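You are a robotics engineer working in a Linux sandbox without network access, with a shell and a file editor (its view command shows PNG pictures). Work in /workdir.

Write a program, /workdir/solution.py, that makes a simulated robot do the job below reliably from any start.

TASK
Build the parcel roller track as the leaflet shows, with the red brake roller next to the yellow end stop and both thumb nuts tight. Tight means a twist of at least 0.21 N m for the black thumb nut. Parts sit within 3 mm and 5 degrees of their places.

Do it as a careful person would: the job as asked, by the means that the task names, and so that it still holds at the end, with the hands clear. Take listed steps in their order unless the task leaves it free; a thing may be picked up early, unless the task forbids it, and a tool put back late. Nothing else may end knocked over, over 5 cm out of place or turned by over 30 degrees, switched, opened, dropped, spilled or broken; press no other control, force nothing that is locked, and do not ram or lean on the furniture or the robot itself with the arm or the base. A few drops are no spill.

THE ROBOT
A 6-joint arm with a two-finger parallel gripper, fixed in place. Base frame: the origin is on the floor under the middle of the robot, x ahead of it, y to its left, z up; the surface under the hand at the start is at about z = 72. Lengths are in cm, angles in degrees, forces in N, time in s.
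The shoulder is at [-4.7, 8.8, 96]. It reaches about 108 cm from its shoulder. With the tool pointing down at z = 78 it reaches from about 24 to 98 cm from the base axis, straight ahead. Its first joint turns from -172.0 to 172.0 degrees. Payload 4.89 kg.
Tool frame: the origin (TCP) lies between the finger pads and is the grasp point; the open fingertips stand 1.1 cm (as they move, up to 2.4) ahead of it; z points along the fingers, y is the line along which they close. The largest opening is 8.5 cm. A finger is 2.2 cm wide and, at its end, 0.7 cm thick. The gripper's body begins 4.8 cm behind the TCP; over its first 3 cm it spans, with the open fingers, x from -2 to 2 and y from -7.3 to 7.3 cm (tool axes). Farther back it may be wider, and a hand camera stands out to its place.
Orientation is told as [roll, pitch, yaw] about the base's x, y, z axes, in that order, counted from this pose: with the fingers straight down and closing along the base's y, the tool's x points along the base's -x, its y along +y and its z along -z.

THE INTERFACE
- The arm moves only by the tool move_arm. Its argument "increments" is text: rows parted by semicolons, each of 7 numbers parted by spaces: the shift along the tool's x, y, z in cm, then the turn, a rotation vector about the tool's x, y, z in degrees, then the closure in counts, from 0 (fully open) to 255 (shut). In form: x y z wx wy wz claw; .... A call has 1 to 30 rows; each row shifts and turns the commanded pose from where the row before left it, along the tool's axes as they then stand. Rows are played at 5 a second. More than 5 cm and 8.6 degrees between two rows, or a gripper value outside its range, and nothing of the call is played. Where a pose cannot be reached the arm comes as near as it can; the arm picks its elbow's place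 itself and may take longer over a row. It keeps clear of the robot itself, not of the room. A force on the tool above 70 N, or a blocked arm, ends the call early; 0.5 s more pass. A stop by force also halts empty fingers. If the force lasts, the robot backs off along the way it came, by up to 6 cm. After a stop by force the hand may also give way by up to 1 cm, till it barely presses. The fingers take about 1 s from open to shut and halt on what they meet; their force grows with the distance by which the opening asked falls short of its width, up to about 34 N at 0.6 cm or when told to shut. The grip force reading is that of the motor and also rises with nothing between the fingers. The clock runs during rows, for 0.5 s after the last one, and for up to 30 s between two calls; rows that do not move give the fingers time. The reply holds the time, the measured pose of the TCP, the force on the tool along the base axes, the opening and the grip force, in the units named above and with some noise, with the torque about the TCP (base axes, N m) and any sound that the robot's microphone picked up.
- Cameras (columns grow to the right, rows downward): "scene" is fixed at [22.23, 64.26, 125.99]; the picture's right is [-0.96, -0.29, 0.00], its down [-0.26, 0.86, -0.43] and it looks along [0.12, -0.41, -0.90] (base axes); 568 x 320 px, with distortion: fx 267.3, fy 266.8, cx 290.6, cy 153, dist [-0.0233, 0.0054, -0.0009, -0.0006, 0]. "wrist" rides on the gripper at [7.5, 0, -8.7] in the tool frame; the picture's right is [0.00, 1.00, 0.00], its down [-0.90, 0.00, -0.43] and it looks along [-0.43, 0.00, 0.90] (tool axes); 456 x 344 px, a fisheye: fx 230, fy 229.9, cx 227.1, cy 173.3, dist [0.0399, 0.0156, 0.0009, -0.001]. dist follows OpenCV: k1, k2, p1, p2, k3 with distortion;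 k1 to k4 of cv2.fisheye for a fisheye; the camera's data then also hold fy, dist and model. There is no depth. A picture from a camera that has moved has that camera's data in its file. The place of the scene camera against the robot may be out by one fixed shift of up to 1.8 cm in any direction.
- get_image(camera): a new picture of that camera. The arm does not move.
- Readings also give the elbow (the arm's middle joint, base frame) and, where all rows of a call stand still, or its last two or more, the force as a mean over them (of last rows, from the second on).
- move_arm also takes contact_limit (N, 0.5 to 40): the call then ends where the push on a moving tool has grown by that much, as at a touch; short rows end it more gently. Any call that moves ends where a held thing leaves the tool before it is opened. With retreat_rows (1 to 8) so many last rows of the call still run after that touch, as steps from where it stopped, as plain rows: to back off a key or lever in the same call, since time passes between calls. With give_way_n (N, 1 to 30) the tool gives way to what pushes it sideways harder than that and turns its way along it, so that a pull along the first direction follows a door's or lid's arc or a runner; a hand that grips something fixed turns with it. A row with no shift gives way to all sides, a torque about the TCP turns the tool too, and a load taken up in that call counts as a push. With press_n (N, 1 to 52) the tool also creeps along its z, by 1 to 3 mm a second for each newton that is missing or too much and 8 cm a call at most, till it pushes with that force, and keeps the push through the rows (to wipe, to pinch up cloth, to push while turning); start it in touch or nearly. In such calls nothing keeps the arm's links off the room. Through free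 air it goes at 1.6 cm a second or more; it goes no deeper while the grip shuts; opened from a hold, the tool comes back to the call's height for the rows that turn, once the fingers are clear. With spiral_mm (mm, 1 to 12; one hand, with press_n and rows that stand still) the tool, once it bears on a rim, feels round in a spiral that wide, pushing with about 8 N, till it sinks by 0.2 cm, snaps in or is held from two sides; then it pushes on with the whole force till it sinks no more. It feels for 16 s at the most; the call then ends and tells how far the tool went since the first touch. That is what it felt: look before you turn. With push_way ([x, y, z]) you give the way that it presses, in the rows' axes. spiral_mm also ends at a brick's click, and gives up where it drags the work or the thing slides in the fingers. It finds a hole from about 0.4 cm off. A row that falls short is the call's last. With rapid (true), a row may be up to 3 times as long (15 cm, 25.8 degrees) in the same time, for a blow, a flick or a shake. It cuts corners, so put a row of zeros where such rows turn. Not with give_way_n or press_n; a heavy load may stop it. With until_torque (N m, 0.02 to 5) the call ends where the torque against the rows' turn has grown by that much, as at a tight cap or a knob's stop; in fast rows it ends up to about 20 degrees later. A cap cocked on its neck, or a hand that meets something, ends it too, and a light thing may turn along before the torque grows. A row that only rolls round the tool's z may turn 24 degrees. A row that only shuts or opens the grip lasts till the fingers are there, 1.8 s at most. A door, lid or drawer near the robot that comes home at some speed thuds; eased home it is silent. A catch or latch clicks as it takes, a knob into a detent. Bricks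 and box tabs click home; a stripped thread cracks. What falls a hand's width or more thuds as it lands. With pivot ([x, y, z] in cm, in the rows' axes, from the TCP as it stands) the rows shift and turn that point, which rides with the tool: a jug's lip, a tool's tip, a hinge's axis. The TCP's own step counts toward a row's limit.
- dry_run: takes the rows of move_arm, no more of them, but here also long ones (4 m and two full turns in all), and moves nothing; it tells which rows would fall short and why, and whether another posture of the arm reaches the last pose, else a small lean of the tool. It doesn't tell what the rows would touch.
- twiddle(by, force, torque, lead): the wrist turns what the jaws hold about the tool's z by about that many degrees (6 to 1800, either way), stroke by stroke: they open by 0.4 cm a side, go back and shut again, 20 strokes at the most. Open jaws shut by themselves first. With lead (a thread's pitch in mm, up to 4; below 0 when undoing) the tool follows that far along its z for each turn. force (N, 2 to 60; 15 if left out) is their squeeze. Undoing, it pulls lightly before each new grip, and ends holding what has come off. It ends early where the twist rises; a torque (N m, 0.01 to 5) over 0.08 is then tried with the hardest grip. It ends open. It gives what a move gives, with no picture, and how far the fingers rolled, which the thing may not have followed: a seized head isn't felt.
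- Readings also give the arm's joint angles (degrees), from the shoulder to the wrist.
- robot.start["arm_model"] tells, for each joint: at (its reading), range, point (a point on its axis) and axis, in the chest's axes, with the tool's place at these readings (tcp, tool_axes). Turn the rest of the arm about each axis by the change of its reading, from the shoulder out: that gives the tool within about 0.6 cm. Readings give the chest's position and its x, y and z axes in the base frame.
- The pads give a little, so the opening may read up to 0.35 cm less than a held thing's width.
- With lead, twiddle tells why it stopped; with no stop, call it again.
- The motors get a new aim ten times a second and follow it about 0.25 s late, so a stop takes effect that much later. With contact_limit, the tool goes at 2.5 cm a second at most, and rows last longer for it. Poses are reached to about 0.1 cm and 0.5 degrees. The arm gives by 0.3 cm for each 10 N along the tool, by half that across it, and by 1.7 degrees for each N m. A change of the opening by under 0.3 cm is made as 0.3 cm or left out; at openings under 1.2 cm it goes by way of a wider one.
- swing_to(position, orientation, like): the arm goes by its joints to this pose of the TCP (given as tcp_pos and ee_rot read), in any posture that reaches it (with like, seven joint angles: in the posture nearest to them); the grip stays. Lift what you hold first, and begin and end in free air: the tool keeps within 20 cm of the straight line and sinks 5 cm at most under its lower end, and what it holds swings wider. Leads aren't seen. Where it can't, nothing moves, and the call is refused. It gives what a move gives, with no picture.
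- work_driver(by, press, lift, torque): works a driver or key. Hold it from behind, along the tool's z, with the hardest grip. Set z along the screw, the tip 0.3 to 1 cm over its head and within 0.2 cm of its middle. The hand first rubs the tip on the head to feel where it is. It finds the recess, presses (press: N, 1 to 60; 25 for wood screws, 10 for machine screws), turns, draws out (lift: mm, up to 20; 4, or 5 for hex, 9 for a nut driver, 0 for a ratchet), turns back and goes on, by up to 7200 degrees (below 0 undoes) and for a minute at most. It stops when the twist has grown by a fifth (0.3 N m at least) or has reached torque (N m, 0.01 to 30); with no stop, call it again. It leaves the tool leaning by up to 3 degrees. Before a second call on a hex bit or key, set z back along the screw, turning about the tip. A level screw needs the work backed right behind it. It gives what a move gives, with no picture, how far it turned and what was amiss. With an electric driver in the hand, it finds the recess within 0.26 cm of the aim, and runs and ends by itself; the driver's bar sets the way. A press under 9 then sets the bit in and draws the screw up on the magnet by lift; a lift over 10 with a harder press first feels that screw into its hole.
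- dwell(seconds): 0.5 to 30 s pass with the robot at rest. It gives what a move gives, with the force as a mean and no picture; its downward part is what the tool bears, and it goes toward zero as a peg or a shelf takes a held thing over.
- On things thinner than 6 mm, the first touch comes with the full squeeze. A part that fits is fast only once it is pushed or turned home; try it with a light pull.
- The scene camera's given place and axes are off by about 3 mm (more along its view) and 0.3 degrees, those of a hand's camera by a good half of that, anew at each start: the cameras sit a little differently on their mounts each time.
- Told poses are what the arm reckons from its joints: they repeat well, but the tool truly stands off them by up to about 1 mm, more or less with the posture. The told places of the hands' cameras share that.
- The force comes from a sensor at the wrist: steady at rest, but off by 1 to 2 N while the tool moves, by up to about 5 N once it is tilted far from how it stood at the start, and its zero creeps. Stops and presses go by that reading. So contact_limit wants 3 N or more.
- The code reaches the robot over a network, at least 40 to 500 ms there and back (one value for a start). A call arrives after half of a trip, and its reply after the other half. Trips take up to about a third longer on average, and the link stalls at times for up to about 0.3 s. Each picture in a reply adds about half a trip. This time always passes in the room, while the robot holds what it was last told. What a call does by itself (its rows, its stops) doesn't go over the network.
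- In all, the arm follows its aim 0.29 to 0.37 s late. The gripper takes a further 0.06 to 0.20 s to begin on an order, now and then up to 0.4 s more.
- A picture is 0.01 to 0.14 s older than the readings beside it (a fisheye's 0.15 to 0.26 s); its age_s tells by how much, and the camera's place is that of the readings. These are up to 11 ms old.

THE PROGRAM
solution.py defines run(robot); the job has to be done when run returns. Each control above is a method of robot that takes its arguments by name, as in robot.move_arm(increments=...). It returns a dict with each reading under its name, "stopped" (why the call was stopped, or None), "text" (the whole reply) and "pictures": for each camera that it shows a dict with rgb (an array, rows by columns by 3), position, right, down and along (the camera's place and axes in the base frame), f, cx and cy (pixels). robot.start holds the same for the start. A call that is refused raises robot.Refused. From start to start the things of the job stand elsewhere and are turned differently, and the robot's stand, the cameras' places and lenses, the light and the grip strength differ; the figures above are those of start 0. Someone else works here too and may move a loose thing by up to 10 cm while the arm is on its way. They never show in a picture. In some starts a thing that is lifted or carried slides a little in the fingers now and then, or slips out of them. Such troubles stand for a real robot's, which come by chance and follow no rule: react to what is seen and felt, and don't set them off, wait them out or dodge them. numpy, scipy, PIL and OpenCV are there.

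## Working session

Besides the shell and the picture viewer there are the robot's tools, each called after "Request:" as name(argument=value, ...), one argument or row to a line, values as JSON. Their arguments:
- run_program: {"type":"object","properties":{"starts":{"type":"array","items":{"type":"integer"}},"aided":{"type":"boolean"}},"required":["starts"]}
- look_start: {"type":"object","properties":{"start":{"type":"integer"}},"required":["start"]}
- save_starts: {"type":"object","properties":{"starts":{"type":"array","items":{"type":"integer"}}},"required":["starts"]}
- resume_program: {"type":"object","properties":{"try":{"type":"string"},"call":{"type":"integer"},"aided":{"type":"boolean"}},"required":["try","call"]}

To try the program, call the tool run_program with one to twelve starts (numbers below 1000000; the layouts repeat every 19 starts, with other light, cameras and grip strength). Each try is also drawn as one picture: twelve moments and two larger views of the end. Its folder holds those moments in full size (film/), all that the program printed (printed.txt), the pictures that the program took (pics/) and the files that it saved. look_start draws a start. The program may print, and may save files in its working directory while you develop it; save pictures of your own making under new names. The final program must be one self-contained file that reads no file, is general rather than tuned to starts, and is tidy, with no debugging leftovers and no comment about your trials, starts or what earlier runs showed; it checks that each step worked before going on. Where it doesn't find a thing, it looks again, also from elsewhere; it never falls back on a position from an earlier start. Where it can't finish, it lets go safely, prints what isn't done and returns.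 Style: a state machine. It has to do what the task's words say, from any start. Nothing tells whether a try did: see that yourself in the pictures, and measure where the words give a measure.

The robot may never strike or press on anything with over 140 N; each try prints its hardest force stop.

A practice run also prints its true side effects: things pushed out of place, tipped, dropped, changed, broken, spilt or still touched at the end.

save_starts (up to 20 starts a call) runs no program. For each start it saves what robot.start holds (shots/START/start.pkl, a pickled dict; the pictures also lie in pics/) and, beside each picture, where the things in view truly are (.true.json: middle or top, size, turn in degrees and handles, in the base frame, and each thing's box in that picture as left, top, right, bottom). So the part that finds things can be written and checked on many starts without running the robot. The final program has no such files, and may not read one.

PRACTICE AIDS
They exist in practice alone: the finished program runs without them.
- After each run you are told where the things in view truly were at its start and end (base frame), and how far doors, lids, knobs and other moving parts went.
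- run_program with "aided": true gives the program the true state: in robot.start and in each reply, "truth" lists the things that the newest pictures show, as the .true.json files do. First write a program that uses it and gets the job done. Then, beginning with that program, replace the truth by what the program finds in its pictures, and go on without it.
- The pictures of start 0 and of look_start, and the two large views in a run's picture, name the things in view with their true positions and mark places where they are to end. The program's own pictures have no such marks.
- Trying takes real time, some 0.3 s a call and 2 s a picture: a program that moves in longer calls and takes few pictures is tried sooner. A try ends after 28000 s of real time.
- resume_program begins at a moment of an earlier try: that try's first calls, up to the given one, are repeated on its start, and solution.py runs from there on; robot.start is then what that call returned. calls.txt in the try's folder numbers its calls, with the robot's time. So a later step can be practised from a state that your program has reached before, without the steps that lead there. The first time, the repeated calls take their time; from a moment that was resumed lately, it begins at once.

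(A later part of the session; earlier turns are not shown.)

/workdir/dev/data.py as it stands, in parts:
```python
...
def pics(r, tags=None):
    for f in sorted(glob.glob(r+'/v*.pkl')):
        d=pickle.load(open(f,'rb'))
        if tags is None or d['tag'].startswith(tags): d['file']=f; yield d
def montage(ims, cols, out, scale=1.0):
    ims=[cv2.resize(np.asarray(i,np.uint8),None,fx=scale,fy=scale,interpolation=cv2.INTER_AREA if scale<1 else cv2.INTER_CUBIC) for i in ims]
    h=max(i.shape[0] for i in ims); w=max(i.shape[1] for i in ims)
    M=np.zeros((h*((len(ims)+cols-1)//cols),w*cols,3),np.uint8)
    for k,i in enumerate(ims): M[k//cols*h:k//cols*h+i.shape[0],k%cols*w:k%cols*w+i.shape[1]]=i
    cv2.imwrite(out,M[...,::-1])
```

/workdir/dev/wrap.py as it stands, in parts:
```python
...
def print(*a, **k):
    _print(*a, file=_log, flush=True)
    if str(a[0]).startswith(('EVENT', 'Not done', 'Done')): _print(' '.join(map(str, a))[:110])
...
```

```bash
cd /workdir && cat dev/collect.py dev/wrap.py dev/data.py
```

```text
class T:
    def __init__(s,robot):
        s.robot=robot; s.arm=Arm(robot); s.mount=np.zeros(6); s.white=None; s.truth=robot.start['truth']
    def look(s,tag):
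        TAG[0]=tag
        r=s.robot.get_image(camera='wrist'); s.truth=r['truth']
        return View(r['pictures']['wrist'],s.arm.opening,s.mount,s.white)
    def things(s,key):
        return [t for t in s.truth if key in t['name'] and 'tray' not in t['name']]
    def lean(s,p,yaw):
        for pitch in (0,-8,-14,-20,-26,-32,-40):
            q=Pose.tool(p,yaw,pitch)
            if s.arm.reaches(q): return q
        print('UNREACHABLE',p); return q
    def travel(s,q,z=87):
        a=s.arm; h=max(z,q.p[2])
        way=[a.aim.at_height(max(z,a.aim.p[2]))] if a.aim.p[2]<z-.2 else []
        return a.move(*way,q.at_height(h),q,step=3.5,rest=3)
    def facing(s,p,yaw):
        b=s.arm.bearing(p); return b+wrap(yaw-b,180)
    def calibrate(s):
        st=s.robot.start; a=s.arm
        vs=[View(st['pictures']['scene']),View(st['pictures']['wrist'],st['width'])]
        g=guess_frame(vs,np.array([0,0,BENCH_Z]),105,1.0,1)[0][1]
        yaw=s.facing(g.p,g.yaw+90)
        s.travel(s.lean(g.p+[0,0,22],yaw),94); v=s.look('frame0')
        fits=[fit_shape([v],FRAME,p,LEVEL,reaches=(8,6,5,4,3,2,2)) for _,p in guess_frame([v],g.p,10,.5,4)]
        print([(f.pose.p.round(2),round(f.pose.yaw,1),round(f.support,2),f.count) for f in fits])
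        F=max(fits,key=lambda f:f.support).pose; views=[v]; yaw=s.facing(F.p,F.yaw+90)
        for off,dy,pitch in (([0,0,14],0,-22),([0,0,15],-90,0),([0,0,15],-180,0),([-6,0,14],-90,20)):
            s.travel(Pose.tool(F.to_world(off),yaw+dy,pitch),86); views.append(s.look('frame'))
        f=fit_shape(views,FRAME,F,LEVEL_ANY_HEIGHT,mount=s.mount,reaches=(5,4,3,2,2,1.5))
        s.mount=f.mount; s.F=f.pose
        print('CAL',f.pose.p.round(2),round(f.pose.yaw,2),round(f.support,2),f.count,f.mount[:3].round(2),np.degrees(f.mount[3:]).round(2),s.things('frame')[0])
    def refit(s,v,others):
        f=fit_shape([v],FRAME,s.F,LEVEL,others); print('  refit',(f.pose.p-s.F.p).round(2),round(f.pose.yaw-s.F.yaw,2),round(f.support,2),f.count)
        t=s.things('frame')
        if t and np.linalg.norm(np.array(t[0]['centre'][:2])-f.pose.p[:2])>.4:
            print('EVENT frame moved',t[0]); s.F=Pose.upright(t[0]['centre'][:2]+[s.F.p[2]],t[0]['yaw']); f=fit_shape([v],FRAME,s.F,LEVEL,others)
        s.F=f.pose
    def loose(s,key):
        out=[]
        for t in s.things(key):
            l=s.F.to_local(t['centre'])
            if key=='nut': placed=abs(l[0]-STUD_X)<.5 and abs(abs(l[1])-5)<.5 and l[2]>8
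            elif key=='stop': placed=abs(l[0]-STUD_X)<.5 and abs(l[1])<.5 and abs(l[2]-6.4)<.3
            else: placed=min(abs(l[0]-x) for x in SLOTS)<.4 and abs(l[1])<.6 and abs(l[2]-3.8)<.3
            if not placed: out.append(t)
        return out
    def job(s,key,shape,seat,area,hold,clear):
        a=s.arm
        for attempt in range(3):
            yaw=s.facing(s.F.p,s.F.yaw+90)
            s.travel(s.lean(np.r_[area[:2],92],yaw)); s.look('survey '+key)
            ts=s.loose(key)
            if not ts: print('EVENT none',key); return False
            t=min(ts,key=lambda t:np.linalg.norm(np.array(t['centre'])-s.F.p))
            for _ in range(3):
                p=np.array(t['centre']); p[2]+=s.F.p[2]-72
                yaw=s.facing(p,t['yaw']+90) if key!='nut' else a.bearing(p)+10
                g=s.lean(p+[0,0,hold+5],yaw); a.claw=a.counts(4.6)
                s.travel(g,84); v=s.look('hover '+key)
                ts=s.loose(key); t2=min(ts,key=lambda u:np.linalg.norm(np.array(u['centre'])-t['centre'])) if ts else t
                if np.linalg.norm(np.array(t2['centre'])-t['centre'])<.3: break
                print('EVENT moved before hover',t,t2); t=t2
            if t['tilt']>8 and shape is not ROLLER: print('EVENT tilted',t); return False
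            f=fit_shape([v],shape,Pose.upright(p,t['yaw']),(.1,.1,0,0,0,.5),reaches=(3,2,2)); P=f.pose
            print('  part',(P.p-p).round(2),round(P.yaw-t['yaw'],1),round(f.support,2),f.count)
            if key!='nut': yaw=s.facing(p,P.yaw+90)
            pitch=g.tool_angles()[1]; g=Pose.tool(P.p,yaw,pitch); g=g.shifted(-g.R[:,2]*(hold+.02*abs(pitch)))
            a.move(g.at_height(g.p[2]+3.5),rest=0); a.move(g,step=1,contact_limit=8); s.look('open '+key)
            t2=min(s.loose(key),key=lambda u:np.linalg.norm(np.array(u['centre'])-t['centre']))
            if np.linalg.norm(np.array(t2['centre'])-t['centre'])>.3: print('EVENT moved before closing',t,t2); continue
            a.grip(0); H=a.pose.inverse()@P
            def check(tag):
                v=s.look(tag+' '+key); e=(a.pose@H)
                ts=s.things(key); u=min(ts,key=lambda u:np.linalg.norm(np.array(u['centre'])-e.p)) if ts else None
                if a.opening<2: print('EVENT lost',tag,key,e.p.round(1),s.things(key)); return v,None
                d=(np.array(u['centre'])+[0,0,s.F.p[2]-72]-e.p)@a.pose.R
                if np.abs(d).max()>.22 or (u['tilt']>1 and (shape is not ROLLER or u['foot_top_z'][1]-u['foot_top_z'][0]>4.7)): print('EVENT inhand',tag,key,d.round(2),'tilt',u['tilt'],'yaw',u['yaw'],round(e.yaw,1),a.opening)
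                return v,d
            st=a.move(a.aim.at_height(g.p[2]+clear),step=2,rest=3); v,d=check('lifted')
            if d is not None:
                goal=s.F@seat; q=Pose.tool(goal.p,s.facing(goal.p,s.F.yaw+90),pitch); q=q.shifted(-q.R@H.p)
                h=a.aim.p[2]; st=a.move(q.at_height(h),step=3,rest=3)
                if a.opening>2: a.move(q.shifted([0,0,{'nut':3,'stop':5.3}.get(key,2.6)]),step=2,rest=3)
                v,d=check('over')
            if d is None:
                a.grip(8.5); c=a.pose.p
                for dy,z in ((0,95),(-60,90)):
                    s.travel(s.lean(np.r_[c[:2],z],yaw+dy)); s.look('lost '+key); print('EVENT lies',s.loose(key))
                ts=s.loose(key); area=np.array(min(ts,key=lambda u:np.linalg.norm(np.array(u['centre'])-c))['centre']) if ts else area
                continue
            if np.abs(d).max()>.22: H=H.shifted(d*[1,0,1])
            s.refit(v,s.placed+[(shape,a.pose@H)])
            goal=s.F@seat; q=Pose.tool(goal.p,s.facing(goal.p,s.F.yaw+90),pitch); q=q.shifted(-q.R@H.p)
            a.align(q.at_height(a.aim.p[2]))
            a.move(a.aim.at_height(q.p[2]-.5),step=.3,contact_limit=5); print('  depth',round(a.pose.p[2]-q.p[2],2)); s.look('down '+key)
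            if key=='nut' and a.pose.p[2]-q.p[2]>1.3 or key=='stop' and a.pose.p[2]-q.p[2]>1:
                print('EVENT spiral'); a.play([np.zeros(6)]*10,press_n=8,spiral_mm=3); a.resync(); print('  depth',round(a.pose.p[2]-q.p[2],2))
            a.grip(4.1); a.move(a.aim.at_height(q.p[2]+6),step=2,rest=3); s.look('left '+key)
            s.placed.append((shape,goal)); print('  result',[(u['name'],s.F.to_local(u['centre']).round(1),u['tilt']) for u in s.things(key)])
            return True
        return False
def run(robot):
    s=T(robot); s.calibrate(); s.placed=[]
    for k,x in enumerate(SLOTS):
        if not s.job('steel' if k<4 else 'brake',ROLLER,Pose.upright([x,0,3.8]),s.F.to_world([-34,0,0]),.8,6): return
    if not s.job('stop',STOP,Pose.upright([STUD_X,0,6.4]),s.F.to_world([25,0,0]),1.3,10.5): return
    for y in (-5,5):
        if not s.job('nut',NUT,Pose.upright([STUD_X,y,8.6]),s.F.to_world([26,0,0]),1.75,10.5): return


# ---- development wrapper (not part of the final program)
import pickle as _pickle, time as _time
_run = run
class _Spy:
    def __init__(s, robot):
        s.r = robot; s.start = robot.start; s.Refused = robot.Refused; s.n = 0; s.last = robot.start; s.k = 0
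    def __getattr__(s, name):
        f = getattr(s.r, name)
        def call(**k):
            r = f(**k); s.n += 1
            if name == 'get_image':
                d = dict(r['pictures'][k['camera']]); d['truth'] = r.get('truth'); d['reading'] = {a: b for a, b in s.last.items() if a not in ('pictures', 'truth', 'arm_model')}; d['tag'] = TAG[0]; d['camera'] = k['camera']
                _pickle.dump(d, open('v%03d.pkl' % s.n, 'wb')); print('   [%d] pic %s' % (s.n, TAG[0]))
            elif name != 'dry_run':
                s.last = r
                known = ('t:','tcp_pos','ee_rot','contact_force','ft_torque','width','gripper_force','joint','elbow','chest','mean force')
                extra = [l[:110] for l in r['text'].split('\n') if not l.startswith(known)]
                print('   [%d] %s t=%s %s %s F%s T%s w%s' % (s.n, name[:4], r['t'], r['tcp_pos'], r['ee_rot'], r.get('mean force', r['contact_force']), r['ft_torque'], r['width']), {a: b for a, b in k.items() if a != 'increments'} or '', extra or '')
            return r
        return call
TAG = ['']
_log = open('log.txt', 'w'); _print = print
def print(*a, **k):
    _print(*a, file=_log, flush=True)
    if str(a[0]).startswith(('EVENT', 'Not done', 'Done')): _print(' '.join(map(str, a))[:110])
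def run(robot):
    _run(_Spy(robot))
import glob, pickle, re, os, sys, time
import numpy as np, cv2
def load_src(pattern='src/[a-e]_*.py', g=None):
    exec(compile(''.join(open(f).read() for f in sorted(glob.glob(pattern))),'solution','exec'), g)
def runs(pats=('runs/007*','runs/008*','runs/009*')):
    for r in sorted(sum([glob.glob(p) for p in pats],[]), key=lambda r:int(r.split('start')[1])):
        f=r+'/log.txt' if os.path.exists(r+'/log.txt') else r+'/printed.txt'
        l=[l for l in open(f) if l.startswith('CAL')][0]
        v=[float(x) for x in re.findall(r'-?\d+\.?\d*',l.split('{')[0])]
        yield r, np.r_[v[6:9],np.radians(v[9:12])], v[:4]
def pics(r, tags=None):
    for f in sorted(glob.glob(r+'/v*.pkl')):
        d=pickle.load(open(f,'rb'))
        if tags is None or d['tag'].startswith(tags): d['file']=f; yield d
def montage(ims, cols, out, scale=1.0):
    ims=[cv2.resize(np.asarray(i,np.uint8),None,fx=scale,fy=scale,interpolation=cv2.INTER_AREA if scale<1 else cv2.INTER_CUBIC) for i in ims]
    h=max(i.shape[0] for i in ims); w=max(i.shape[1] for i in ims)
    M=np.zeros((h*((len(ims)+cols-1)//cols),w*cols,3),np.uint8)
    for k,i in enumerate(ims): M[k//cols*h:k//cols*h+i.shape[0],k%cols*w:k%cols*w+i.shape[1]]=i
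    cv2.imwrite(out,M[...,::-1])
```

```bash
cd /workdir && cat dev/drops.py | head -80; cat tmp/t1.py tmp/f1.py; ls runs; ls runs/009*/ | head -30
```

```text
class T:
    def __init__(s,robot):
        s.robot=robot; s.arm=Arm(robot); s.mount=np.zeros(6); s.white=None; s.truth=robot.start['truth']
    def look(s,tag):
        TAG[0]=tag
        r=s.robot.get_image(camera='wrist'); s.truth=r['truth']
        return View(r['pictures']['wrist'],s.arm.opening,s.mount,s.white)
    def things(s,key):
        return [t for t in s.truth if key in t['name'] and 'tray' not in t['name']]
    def lean(s,p,yaw):
        for pitch in (0,-8,-14,-20,-26,-32,-40):
            q=Pose.tool(p,yaw,pitch)
            if s.arm.reaches(q): return q
        print('UNREACHABLE',p); return q
    def travel(s,q,z=87):
        a=s.arm; h=max(z,q.p[2])
        way=[a.aim.at_height(max(z,a.aim.p[2]))] if a.aim.p[2]<z-.2 else []
        return a.move(*way,q.at_height(h),q,step=3.5,rest=3)
    def facing(s,p,yaw):
        b=s.arm.bearing(p); return b+wrap(yaw-b,180)
    def calibrate(s):
        st=s.robot.start; a=s.arm
        vs=[View(st['pictures']['scene']),View(st['pictures']['wrist'],st['width'])]
        g=guess_frame(vs,np.array([0,0,BENCH_Z]),105,1.0,1)[0][1]
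        yaw=s.facing(g.p,g.yaw+90)
        s.travel(s.lean(g.p+[0,0,22],yaw),94); v=s.look('frame0')
        fits=[fit_shape([v],FRAME,p,LEVEL,reaches=(8,6,5,4,3,2,2)) for _,p in guess_frame([v],g.p,10,.5,4)]
        print([(f.pose.p.round(2),round(f.pose.yaw,1),round(f.support,2),f.count) for f in fits])
        F=max(fits,key=lambda f:f.support).pose; views=[v]; yaw=s.facing(F.p,F.yaw+90)
        for off,dy,pitch in (([0,0,14],0,-22),([0,0,15],-90,0),([0,0,15],-180,0),([-6,0,14],-90,20)):
            s.travel(Pose.tool(F.to_world(off),yaw+dy,pitch),86); views.append(s.look('frame'))
        f=fit_shape(views,FRAME,F,LEVEL_ANY_HEIGHT,mount=s.mount,reaches=(5,4,3,2,2,1.5))
        s.mount=f.mount; s.F=f.pose
        print('CAL',f.pose.p.round(2),round(f.pose.yaw,2),round(f.support,2),f.count,f.mount[:3].round(2),np.degrees(f.mount[3:]).round(2),s.things('frame')[0])
    def refit(s,v,others):
        f=fit_shape([v],FRAME,s.F,LEVEL,others); print('  refit',(f.pose.p-s.F.p).round(2),round(f.pose.yaw-s.F.yaw,2),round(f.support,2),f.count)
        t=s.things('frame')
        if t and np.linalg.norm(np.array(t[0]['centre'][:2])-f.pose.p[:2])>.4:
            print('EVENT frame moved',t[0]); s.F=Pose.upright(t[0]['centre'][:2]+[s.F.p[2]],t[0]['yaw']); f=fit_shape([v],FRAME,s.F,LEVEL,others)
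        s.F=f.pose
    def loose(s,key):
        out=[]
        for t in s.things(key):
            l=s.F.to_local(t['centre'])
            if key=='nut': placed=abs(l[0]-STUD_X)<.5 and abs(abs(l[1])-5)<.5 and l[2]>8
            elif key=='stop': placed=abs(l[0]-STUD_X)<.5 and abs(l[1])<.5 and abs(l[2]-6.4)<.3
            else: placed=min(abs(l[0]-x) for x in SLOTS)<.4 and abs(l[1])<.6 and abs(l[2]-3.8)<.3
            if not placed: out.append(t)
        return out
    def job(s,key,shape,seat,area,hold,clear):
        a=s.arm
        for attempt in range(3):
            yaw=s.facing(s.F.p,s.F.yaw+90)
            s.travel(s.lean(np.r_[area[:2],92],yaw)); s.look('survey '+key)
            ts=s.loose(key)
            if not ts: print('EVENT none',key); return False
            t=min(ts,key=lambda t:np.linalg.norm(np.array(t['centre'])-s.F.p))
            for _ in range(3):
                p=np.array(t['centre']); p[2]+=s.F.p[2]-72
                yaw=s.facing(p,t['yaw']+90) if key!='nut' else a.bearing(p)+10
                g=s.lean(p+[0,0,hold+5],yaw); a.claw=a.counts(4.6)
                s.travel(g,84); v=s.look('hover '+key)
                ts=s.loose(key); t2=min(ts,key=lambda u:np.linalg.norm(np.array(u['centre'])-t['centre'])) if ts else t
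                if np.linalg.norm(np.array(t2['centre'])-t['centre'])<.3: break
                print('EVENT moved before hover',t,t2); t=t2
            if t['tilt']>8 and shape is not ROLLER: print('EVENT tilted',t); return False
            f=fit_shape([v],shape,Pose.upright(p,t['yaw']),(.1,.1,0,0,0,.5),reaches=(3,2,2)); P=f.pose
            print('  part',(P.p-p).round(2),round(P.yaw-t['yaw'],1),round(f.support,2),f.count)
            if key!='nut': yaw=s.facing(p,P.yaw+90)
            pitch=g.tool_angles()[1]; g=Pose.tool(P.p,yaw,pitch); g=g.shifted(-g.R[:,2]*(hold+.02*abs(pitch)))
            a.move(g.at_height(g.p[2]+3.5),rest=0); a.move(g,step=1,contact_limit=8); s.look('open '+key)
            t2=min(s.loose(key),key=lambda u:np.linalg.norm(np.array(u['centre'])-t['centre']))
            if np.linalg.norm(np.array(t2['centre'])-t['centre'])>.3: print('EVENT moved before closing',t,t2); continue
            a.grip(0); H=a.pose.inverse()@P
            def check(tag):
                v=s.look(tag+' '+key); e=(a.pose@H)
                ts=s.things(key); u=min(ts,key=lambda u:np.linalg.norm(np.array(u['centre'])-e.p)) if ts else None
                if a.opening<2: print('EVENT lost',tag,key,e.p.round(1),s.things(key)); return v,None
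                d=(np.array(u['centre'])+[0,0,s.F.p[2]-72]-e.p)@a.pose.R
                if np.abs(d).max()>.22 or (u['tilt']>1 and (shape is not ROLLER or u['foot_top_z'][1]-u['foot_top_z'][0]>4.7)): print('EVENT inhand',tag,key,d.round(2),'tilt',u['tilt'],'yaw',u['yaw'],round(e.yaw,1),a.opening)
import glob,pickle,json,time
exec(''.join(open(f).read() for f in sorted(glob.glob('src/[a-d]_*.py'))))
for i in range(19):
    d=pickle.load(open(f'shots/{i}/start.pkl','rb'))
    T=[t for c in ('scene','wrist') for t in json.load(open(f'shots/{i}/pics/000_{c}.true.json'))['things'] if 'frame' in t['name']][0]
    vs=[View(d['pictures']['scene']),View(d['pictures']['wrist'],d['width'])]
    t=time.time(); s=''
    for v in (vs,vs[:1],vs[1:]):
        g=guess_frame(v,np.array([0,0,72.]),105,1.0,3)
        s+=' | %.2f %s %4.0f (%.2f %.0f)'%(g[0][0],(g[0][1].p[:2]-T['centre'][:2]).round(1),wrap(g[0][1].yaw-T['yaw']),g[1][0],np.linalg.norm(g[1][1].p[:2]-T['centre'][:2]))
    print(i,s,round(time.time()-t,1))
import sys; sys.path.insert(0,'dev'); from data import *
load_src(g=globals())
kind=sys.argv[1]; shape={'roller':ROLLER,'stop':STOP,'nut':NUT}[kind]
tags={'roller':('lost steel','lost brake'),'stop':('lost stop',),'nut':('lost nut',)}[kind]
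for r,m,F in runs(('runs/010*',)):
    ds=list(pics(r,tags))
    for k0 in range(0,len(ds),2):
        views=[View(d,d['reading']['width'],m) for d in ds[k0:k0+2]]; t0=time.time(); d=ds[k0]
        c=np.mean([v.eye for v in views],0); c[2]=F[2]
        g=find_things(views,shape,c,20)
        TT=[t for d in ds[k0:k0+2] for t in d['truth'] if t['name'].endswith(kind)]
        TT=list({tuple(t['centre']):t for t in TT}.values())
        out=[]
        for t in TT:
            if np.linalg.norm(np.array(t['centre'])[:2]-c[:2])>18: continue
            dd=[np.linalg.norm(p.pose.p-t['centre']) for p in g]+[9]; k=int(np.argmin(dd))
            out.append('%s%.2f(%.1f,%d)'%('' if g[k].name[:3]==t['name'][:3] or kind!='roller' else 'NAME',g[k].rating,dd[k],angle_between(g[k].pose.R[:,2],Z)) if dd[k]<2.5 else 'MISS')
        fs=['%.2f%s'%(p.rating,Pose.upright(F[:3],F[3]).to_local(p.pose.p).round(0)) for p in g if min([np.linalg.norm(p.pose.p-t['centre']) for t in TT]+[9])>2.5]
        print(r[14:],' '.join(out),'| false',*fs[:3],'%.1fs'%(time.time()-t0))
002_start1
003_start0
004_start0
005_start0
006_start0
007_start1
007_start2
007_start3
008_start4
008_start5
008_start6
008_start7
009_start10
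009_start11
009_start12
009_start13
009_start14
009_start15
009_start16
009_start17
009_start18
009_start8
009_start9
010_start19
010_start20
010_start21
010_start22
010_start23
010_start24
010_start26
010_start28
010_start29
010_start31
runs/009_start10/:
calls.txt
film
film.png
log.txt
pics
printed.txt
solution.py
v002.pkl
v004.pkl
v006.pkl
v008.pkl
v010.pkl
v012.pkl
v014.pkl
v017.pkl
v020.pkl
v023.pkl
v027.pkl
v030.pkl
v032.pkl
v034.pkl
v037.pkl
v040.pkl
v043.pkl
v047.pkl
v050.pkl
v052.pkl
v054.pkl
v057.pkl
```

View /workdir/start0/pics/000_scene.png

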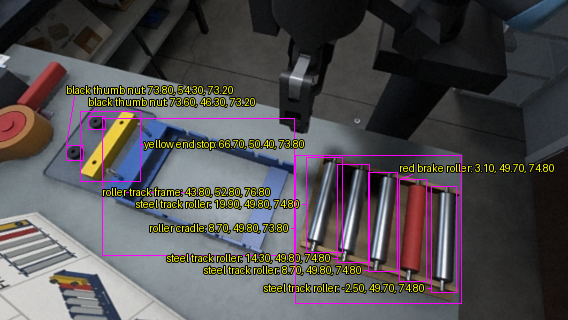

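```bash
cd /workdir && export OMP_NUM_THREADS=1 && python3 tmp/t1.py; cat > tmp/m4.py <<'E'
import sys; sys.path.insert(0,'dev'); from data import *
r=sys.argv[1]; tags=tuple(sys.argv[2].split(','))
ds=list(pics(r,tags)); print([d['tag'] for d in ds])
sel=[int(x) for x in sys.argv[3].split(',')] if len(sys.argv)>3 else range(len(ds))
montage([ds[i]['rgb'] for i in sel],3,'tmp/m.png',0.9)
E
python3 tmp/m4.py runs/009_start10 "survey,hover,open,lifted,over,down,left" 14,15,16,17,18,20,35,36,39,42,43,46
```

```text
0  | 0.51 [ 0.2 -0.8]    2 (0.40 3) | 0.50 [ 0.2 -0.8]    2 (0.41 4) | 0.55 [-0.8 -0.8]    2 (0.48 3) 4.7
1  | 0.74 [-0.2 -0.6]   -4 (0.61 0) | 0.73 [-0.2  0.4]    4 (0.65 0) | 0.79 [-0.2 -0.6]   -4 (0.55 4) 4.6
2  | 0.74 [ 0.2 -0.4]   -1 (0.71 2) | 0.66 [0.2 0.6]   -1 (0.60 1) | 0.85 [ 0.2 -1.4]   -1 (0.84 3) 4.5
3  | 0.69 [ 0.2 -1.1]   -4 (0.64 2) | 0.66 [ 0.2 -2.1]   -4 (0.65 2) | 0.42 [-0.8 -0.1]  180 (0.32 0) 4.8
4  | 0.65 [0.  0.6]   -0 (0.59 1) | 0.77 [0.  1.6]   -0 (0.71 1) | 0.53 [-1.  -0.4]   -0 (0.50 1) 4.3
5  | 0.52 [-0.5  0. ]   -3 (0.50 1) | 0.36 [-1.5  0. ]   -3 (0.36 27) | 0.53 [ 0.5 -1. ] -179 (0.49 1) 4.4
6  | 0.53 [0. 0.]    0 (0.45 1) | 0.44 [0. 0.]    0 (0.37 2) | 0.54 [ 0. -1.]    0 (0.52 0) 4.6
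7  | 0.61 [ 0.  -0.2]   -2 (0.57 2) | 0.51 [ 0.  -1.2]    6 (0.45 2) | 0.64 [ 0.  -0.2]   -2 (0.62 2) 4.6
8  | 0.59 [-0.2  0.1]   -3 (0.54 2) | 0.48 [-0.2  1.1]   -3 (0.41 27) | 0.71 [ 1.8 -0.9] -179 (0.71 1) 4.6
9  | 0.31 [-0.5 -0.9]   -1 (0.28 1) | 0.35 [-0.5 -0.9]   -1 (0.32 2) | 0.36 [-1.5  0.1] -177 (0.29 4) 4.7
10  | 0.50 [-0.6 -0.4]    3 (0.38 4) | 0.52 [ 0.4 -0.4]    3 (0.41 4) | 0.50 [-0.6 -0.4]    3 (0.42 1) 4.7
11  | 0.55 [0. 1.]    0 (0.46 0) | 0.58 [0. 1.]    0 (0.42 5) | 0.55 [-1. -2.]    0 (0.45 1) 4.6
12  | 0.65 [-0.7  0.1]    2 (0.54 1) | 0.51 [-1.7  2.1]   -6 (0.44 1) | 0.51 [-0.7  0.1]    2 (0.50 1) 4.7
13  | 0.68 [ 0.3 -0.7]   -4 (0.59 1) | 0.67 [ 1.3 -0.7]    4 (0.51 5) | 0.82 [-0.7 -0.7]   -4 (0.82 2) 4.7
14  | 0.71 [-0.7  0.2]   -4 (0.62 4) | 0.74 [-0.7  0.2]   -4 (0.72 0) | 0.28 [-4.7 -4.8]  180 (0.28 33) 4.7
15  | 0.49 [-0.7  0.7]   -1 (0.41 1) | 0.41 [0.3 0.7]   -1 (0.36 27) | 0.48 [-0.7 -0.3]   -1 (0.45 1) 4.7
16  | 0.66 [ 0.4 -0.8]    1 (0.53 2) | 0.50 [ 0.4 -0.8]    1 (0.43 3) | 0.55 [ 0.4 -0.8]    1 (0.51 2) 4.6
17  | 0.42 [-0.6 -0.9]    3 (0.34 5) | 0.49 [ 2.4 -0.9]  179 (0.46 2) | 0.39 [-2.6 -0.9]  179 (0.31 5) 4.6
18  | 0.30 [ 0.1 -0.6]   -0 (0.27 1) | 0.22 [0.1 0.4]   -0 (0.21 3) | 0.41 [-1.9 -0.6]  176 (0.35 5) 4.8
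['survey steel', 'hover steel', 'open steel', 'lifted steel', 'over steel', 'down steel', 'left steel', 'survey steel', 'hover steel', 'open steel', 'lifted steel', 'over steel', 'down steel', 'left steel', 'survey steel', 'hover steel', 'open steel', 'lifted steel', 'over steel', 'down steel', 'left steel', 'survey steel', 'hover steel', 'open steel', 'lifted steel', 'over steel', 'down steel', 'left steel', 'survey brake', 'hover brake', 'open brake', 'lifted brake', 'over brake', 'down brake', 'left brake', 'survey stop', 'hover stop', 'open stop', 'lifted stop', 'over stop', 'down stop', 'left stop', 'survey nut', 'hover nut', 'open nut', 'lifted nut', 'over nut', 'down nut', 'left nut', 'survey nut', 'hover nut', 'open nut', 'lifted nut', 'over nut', 'down nut', 'left nut']
```

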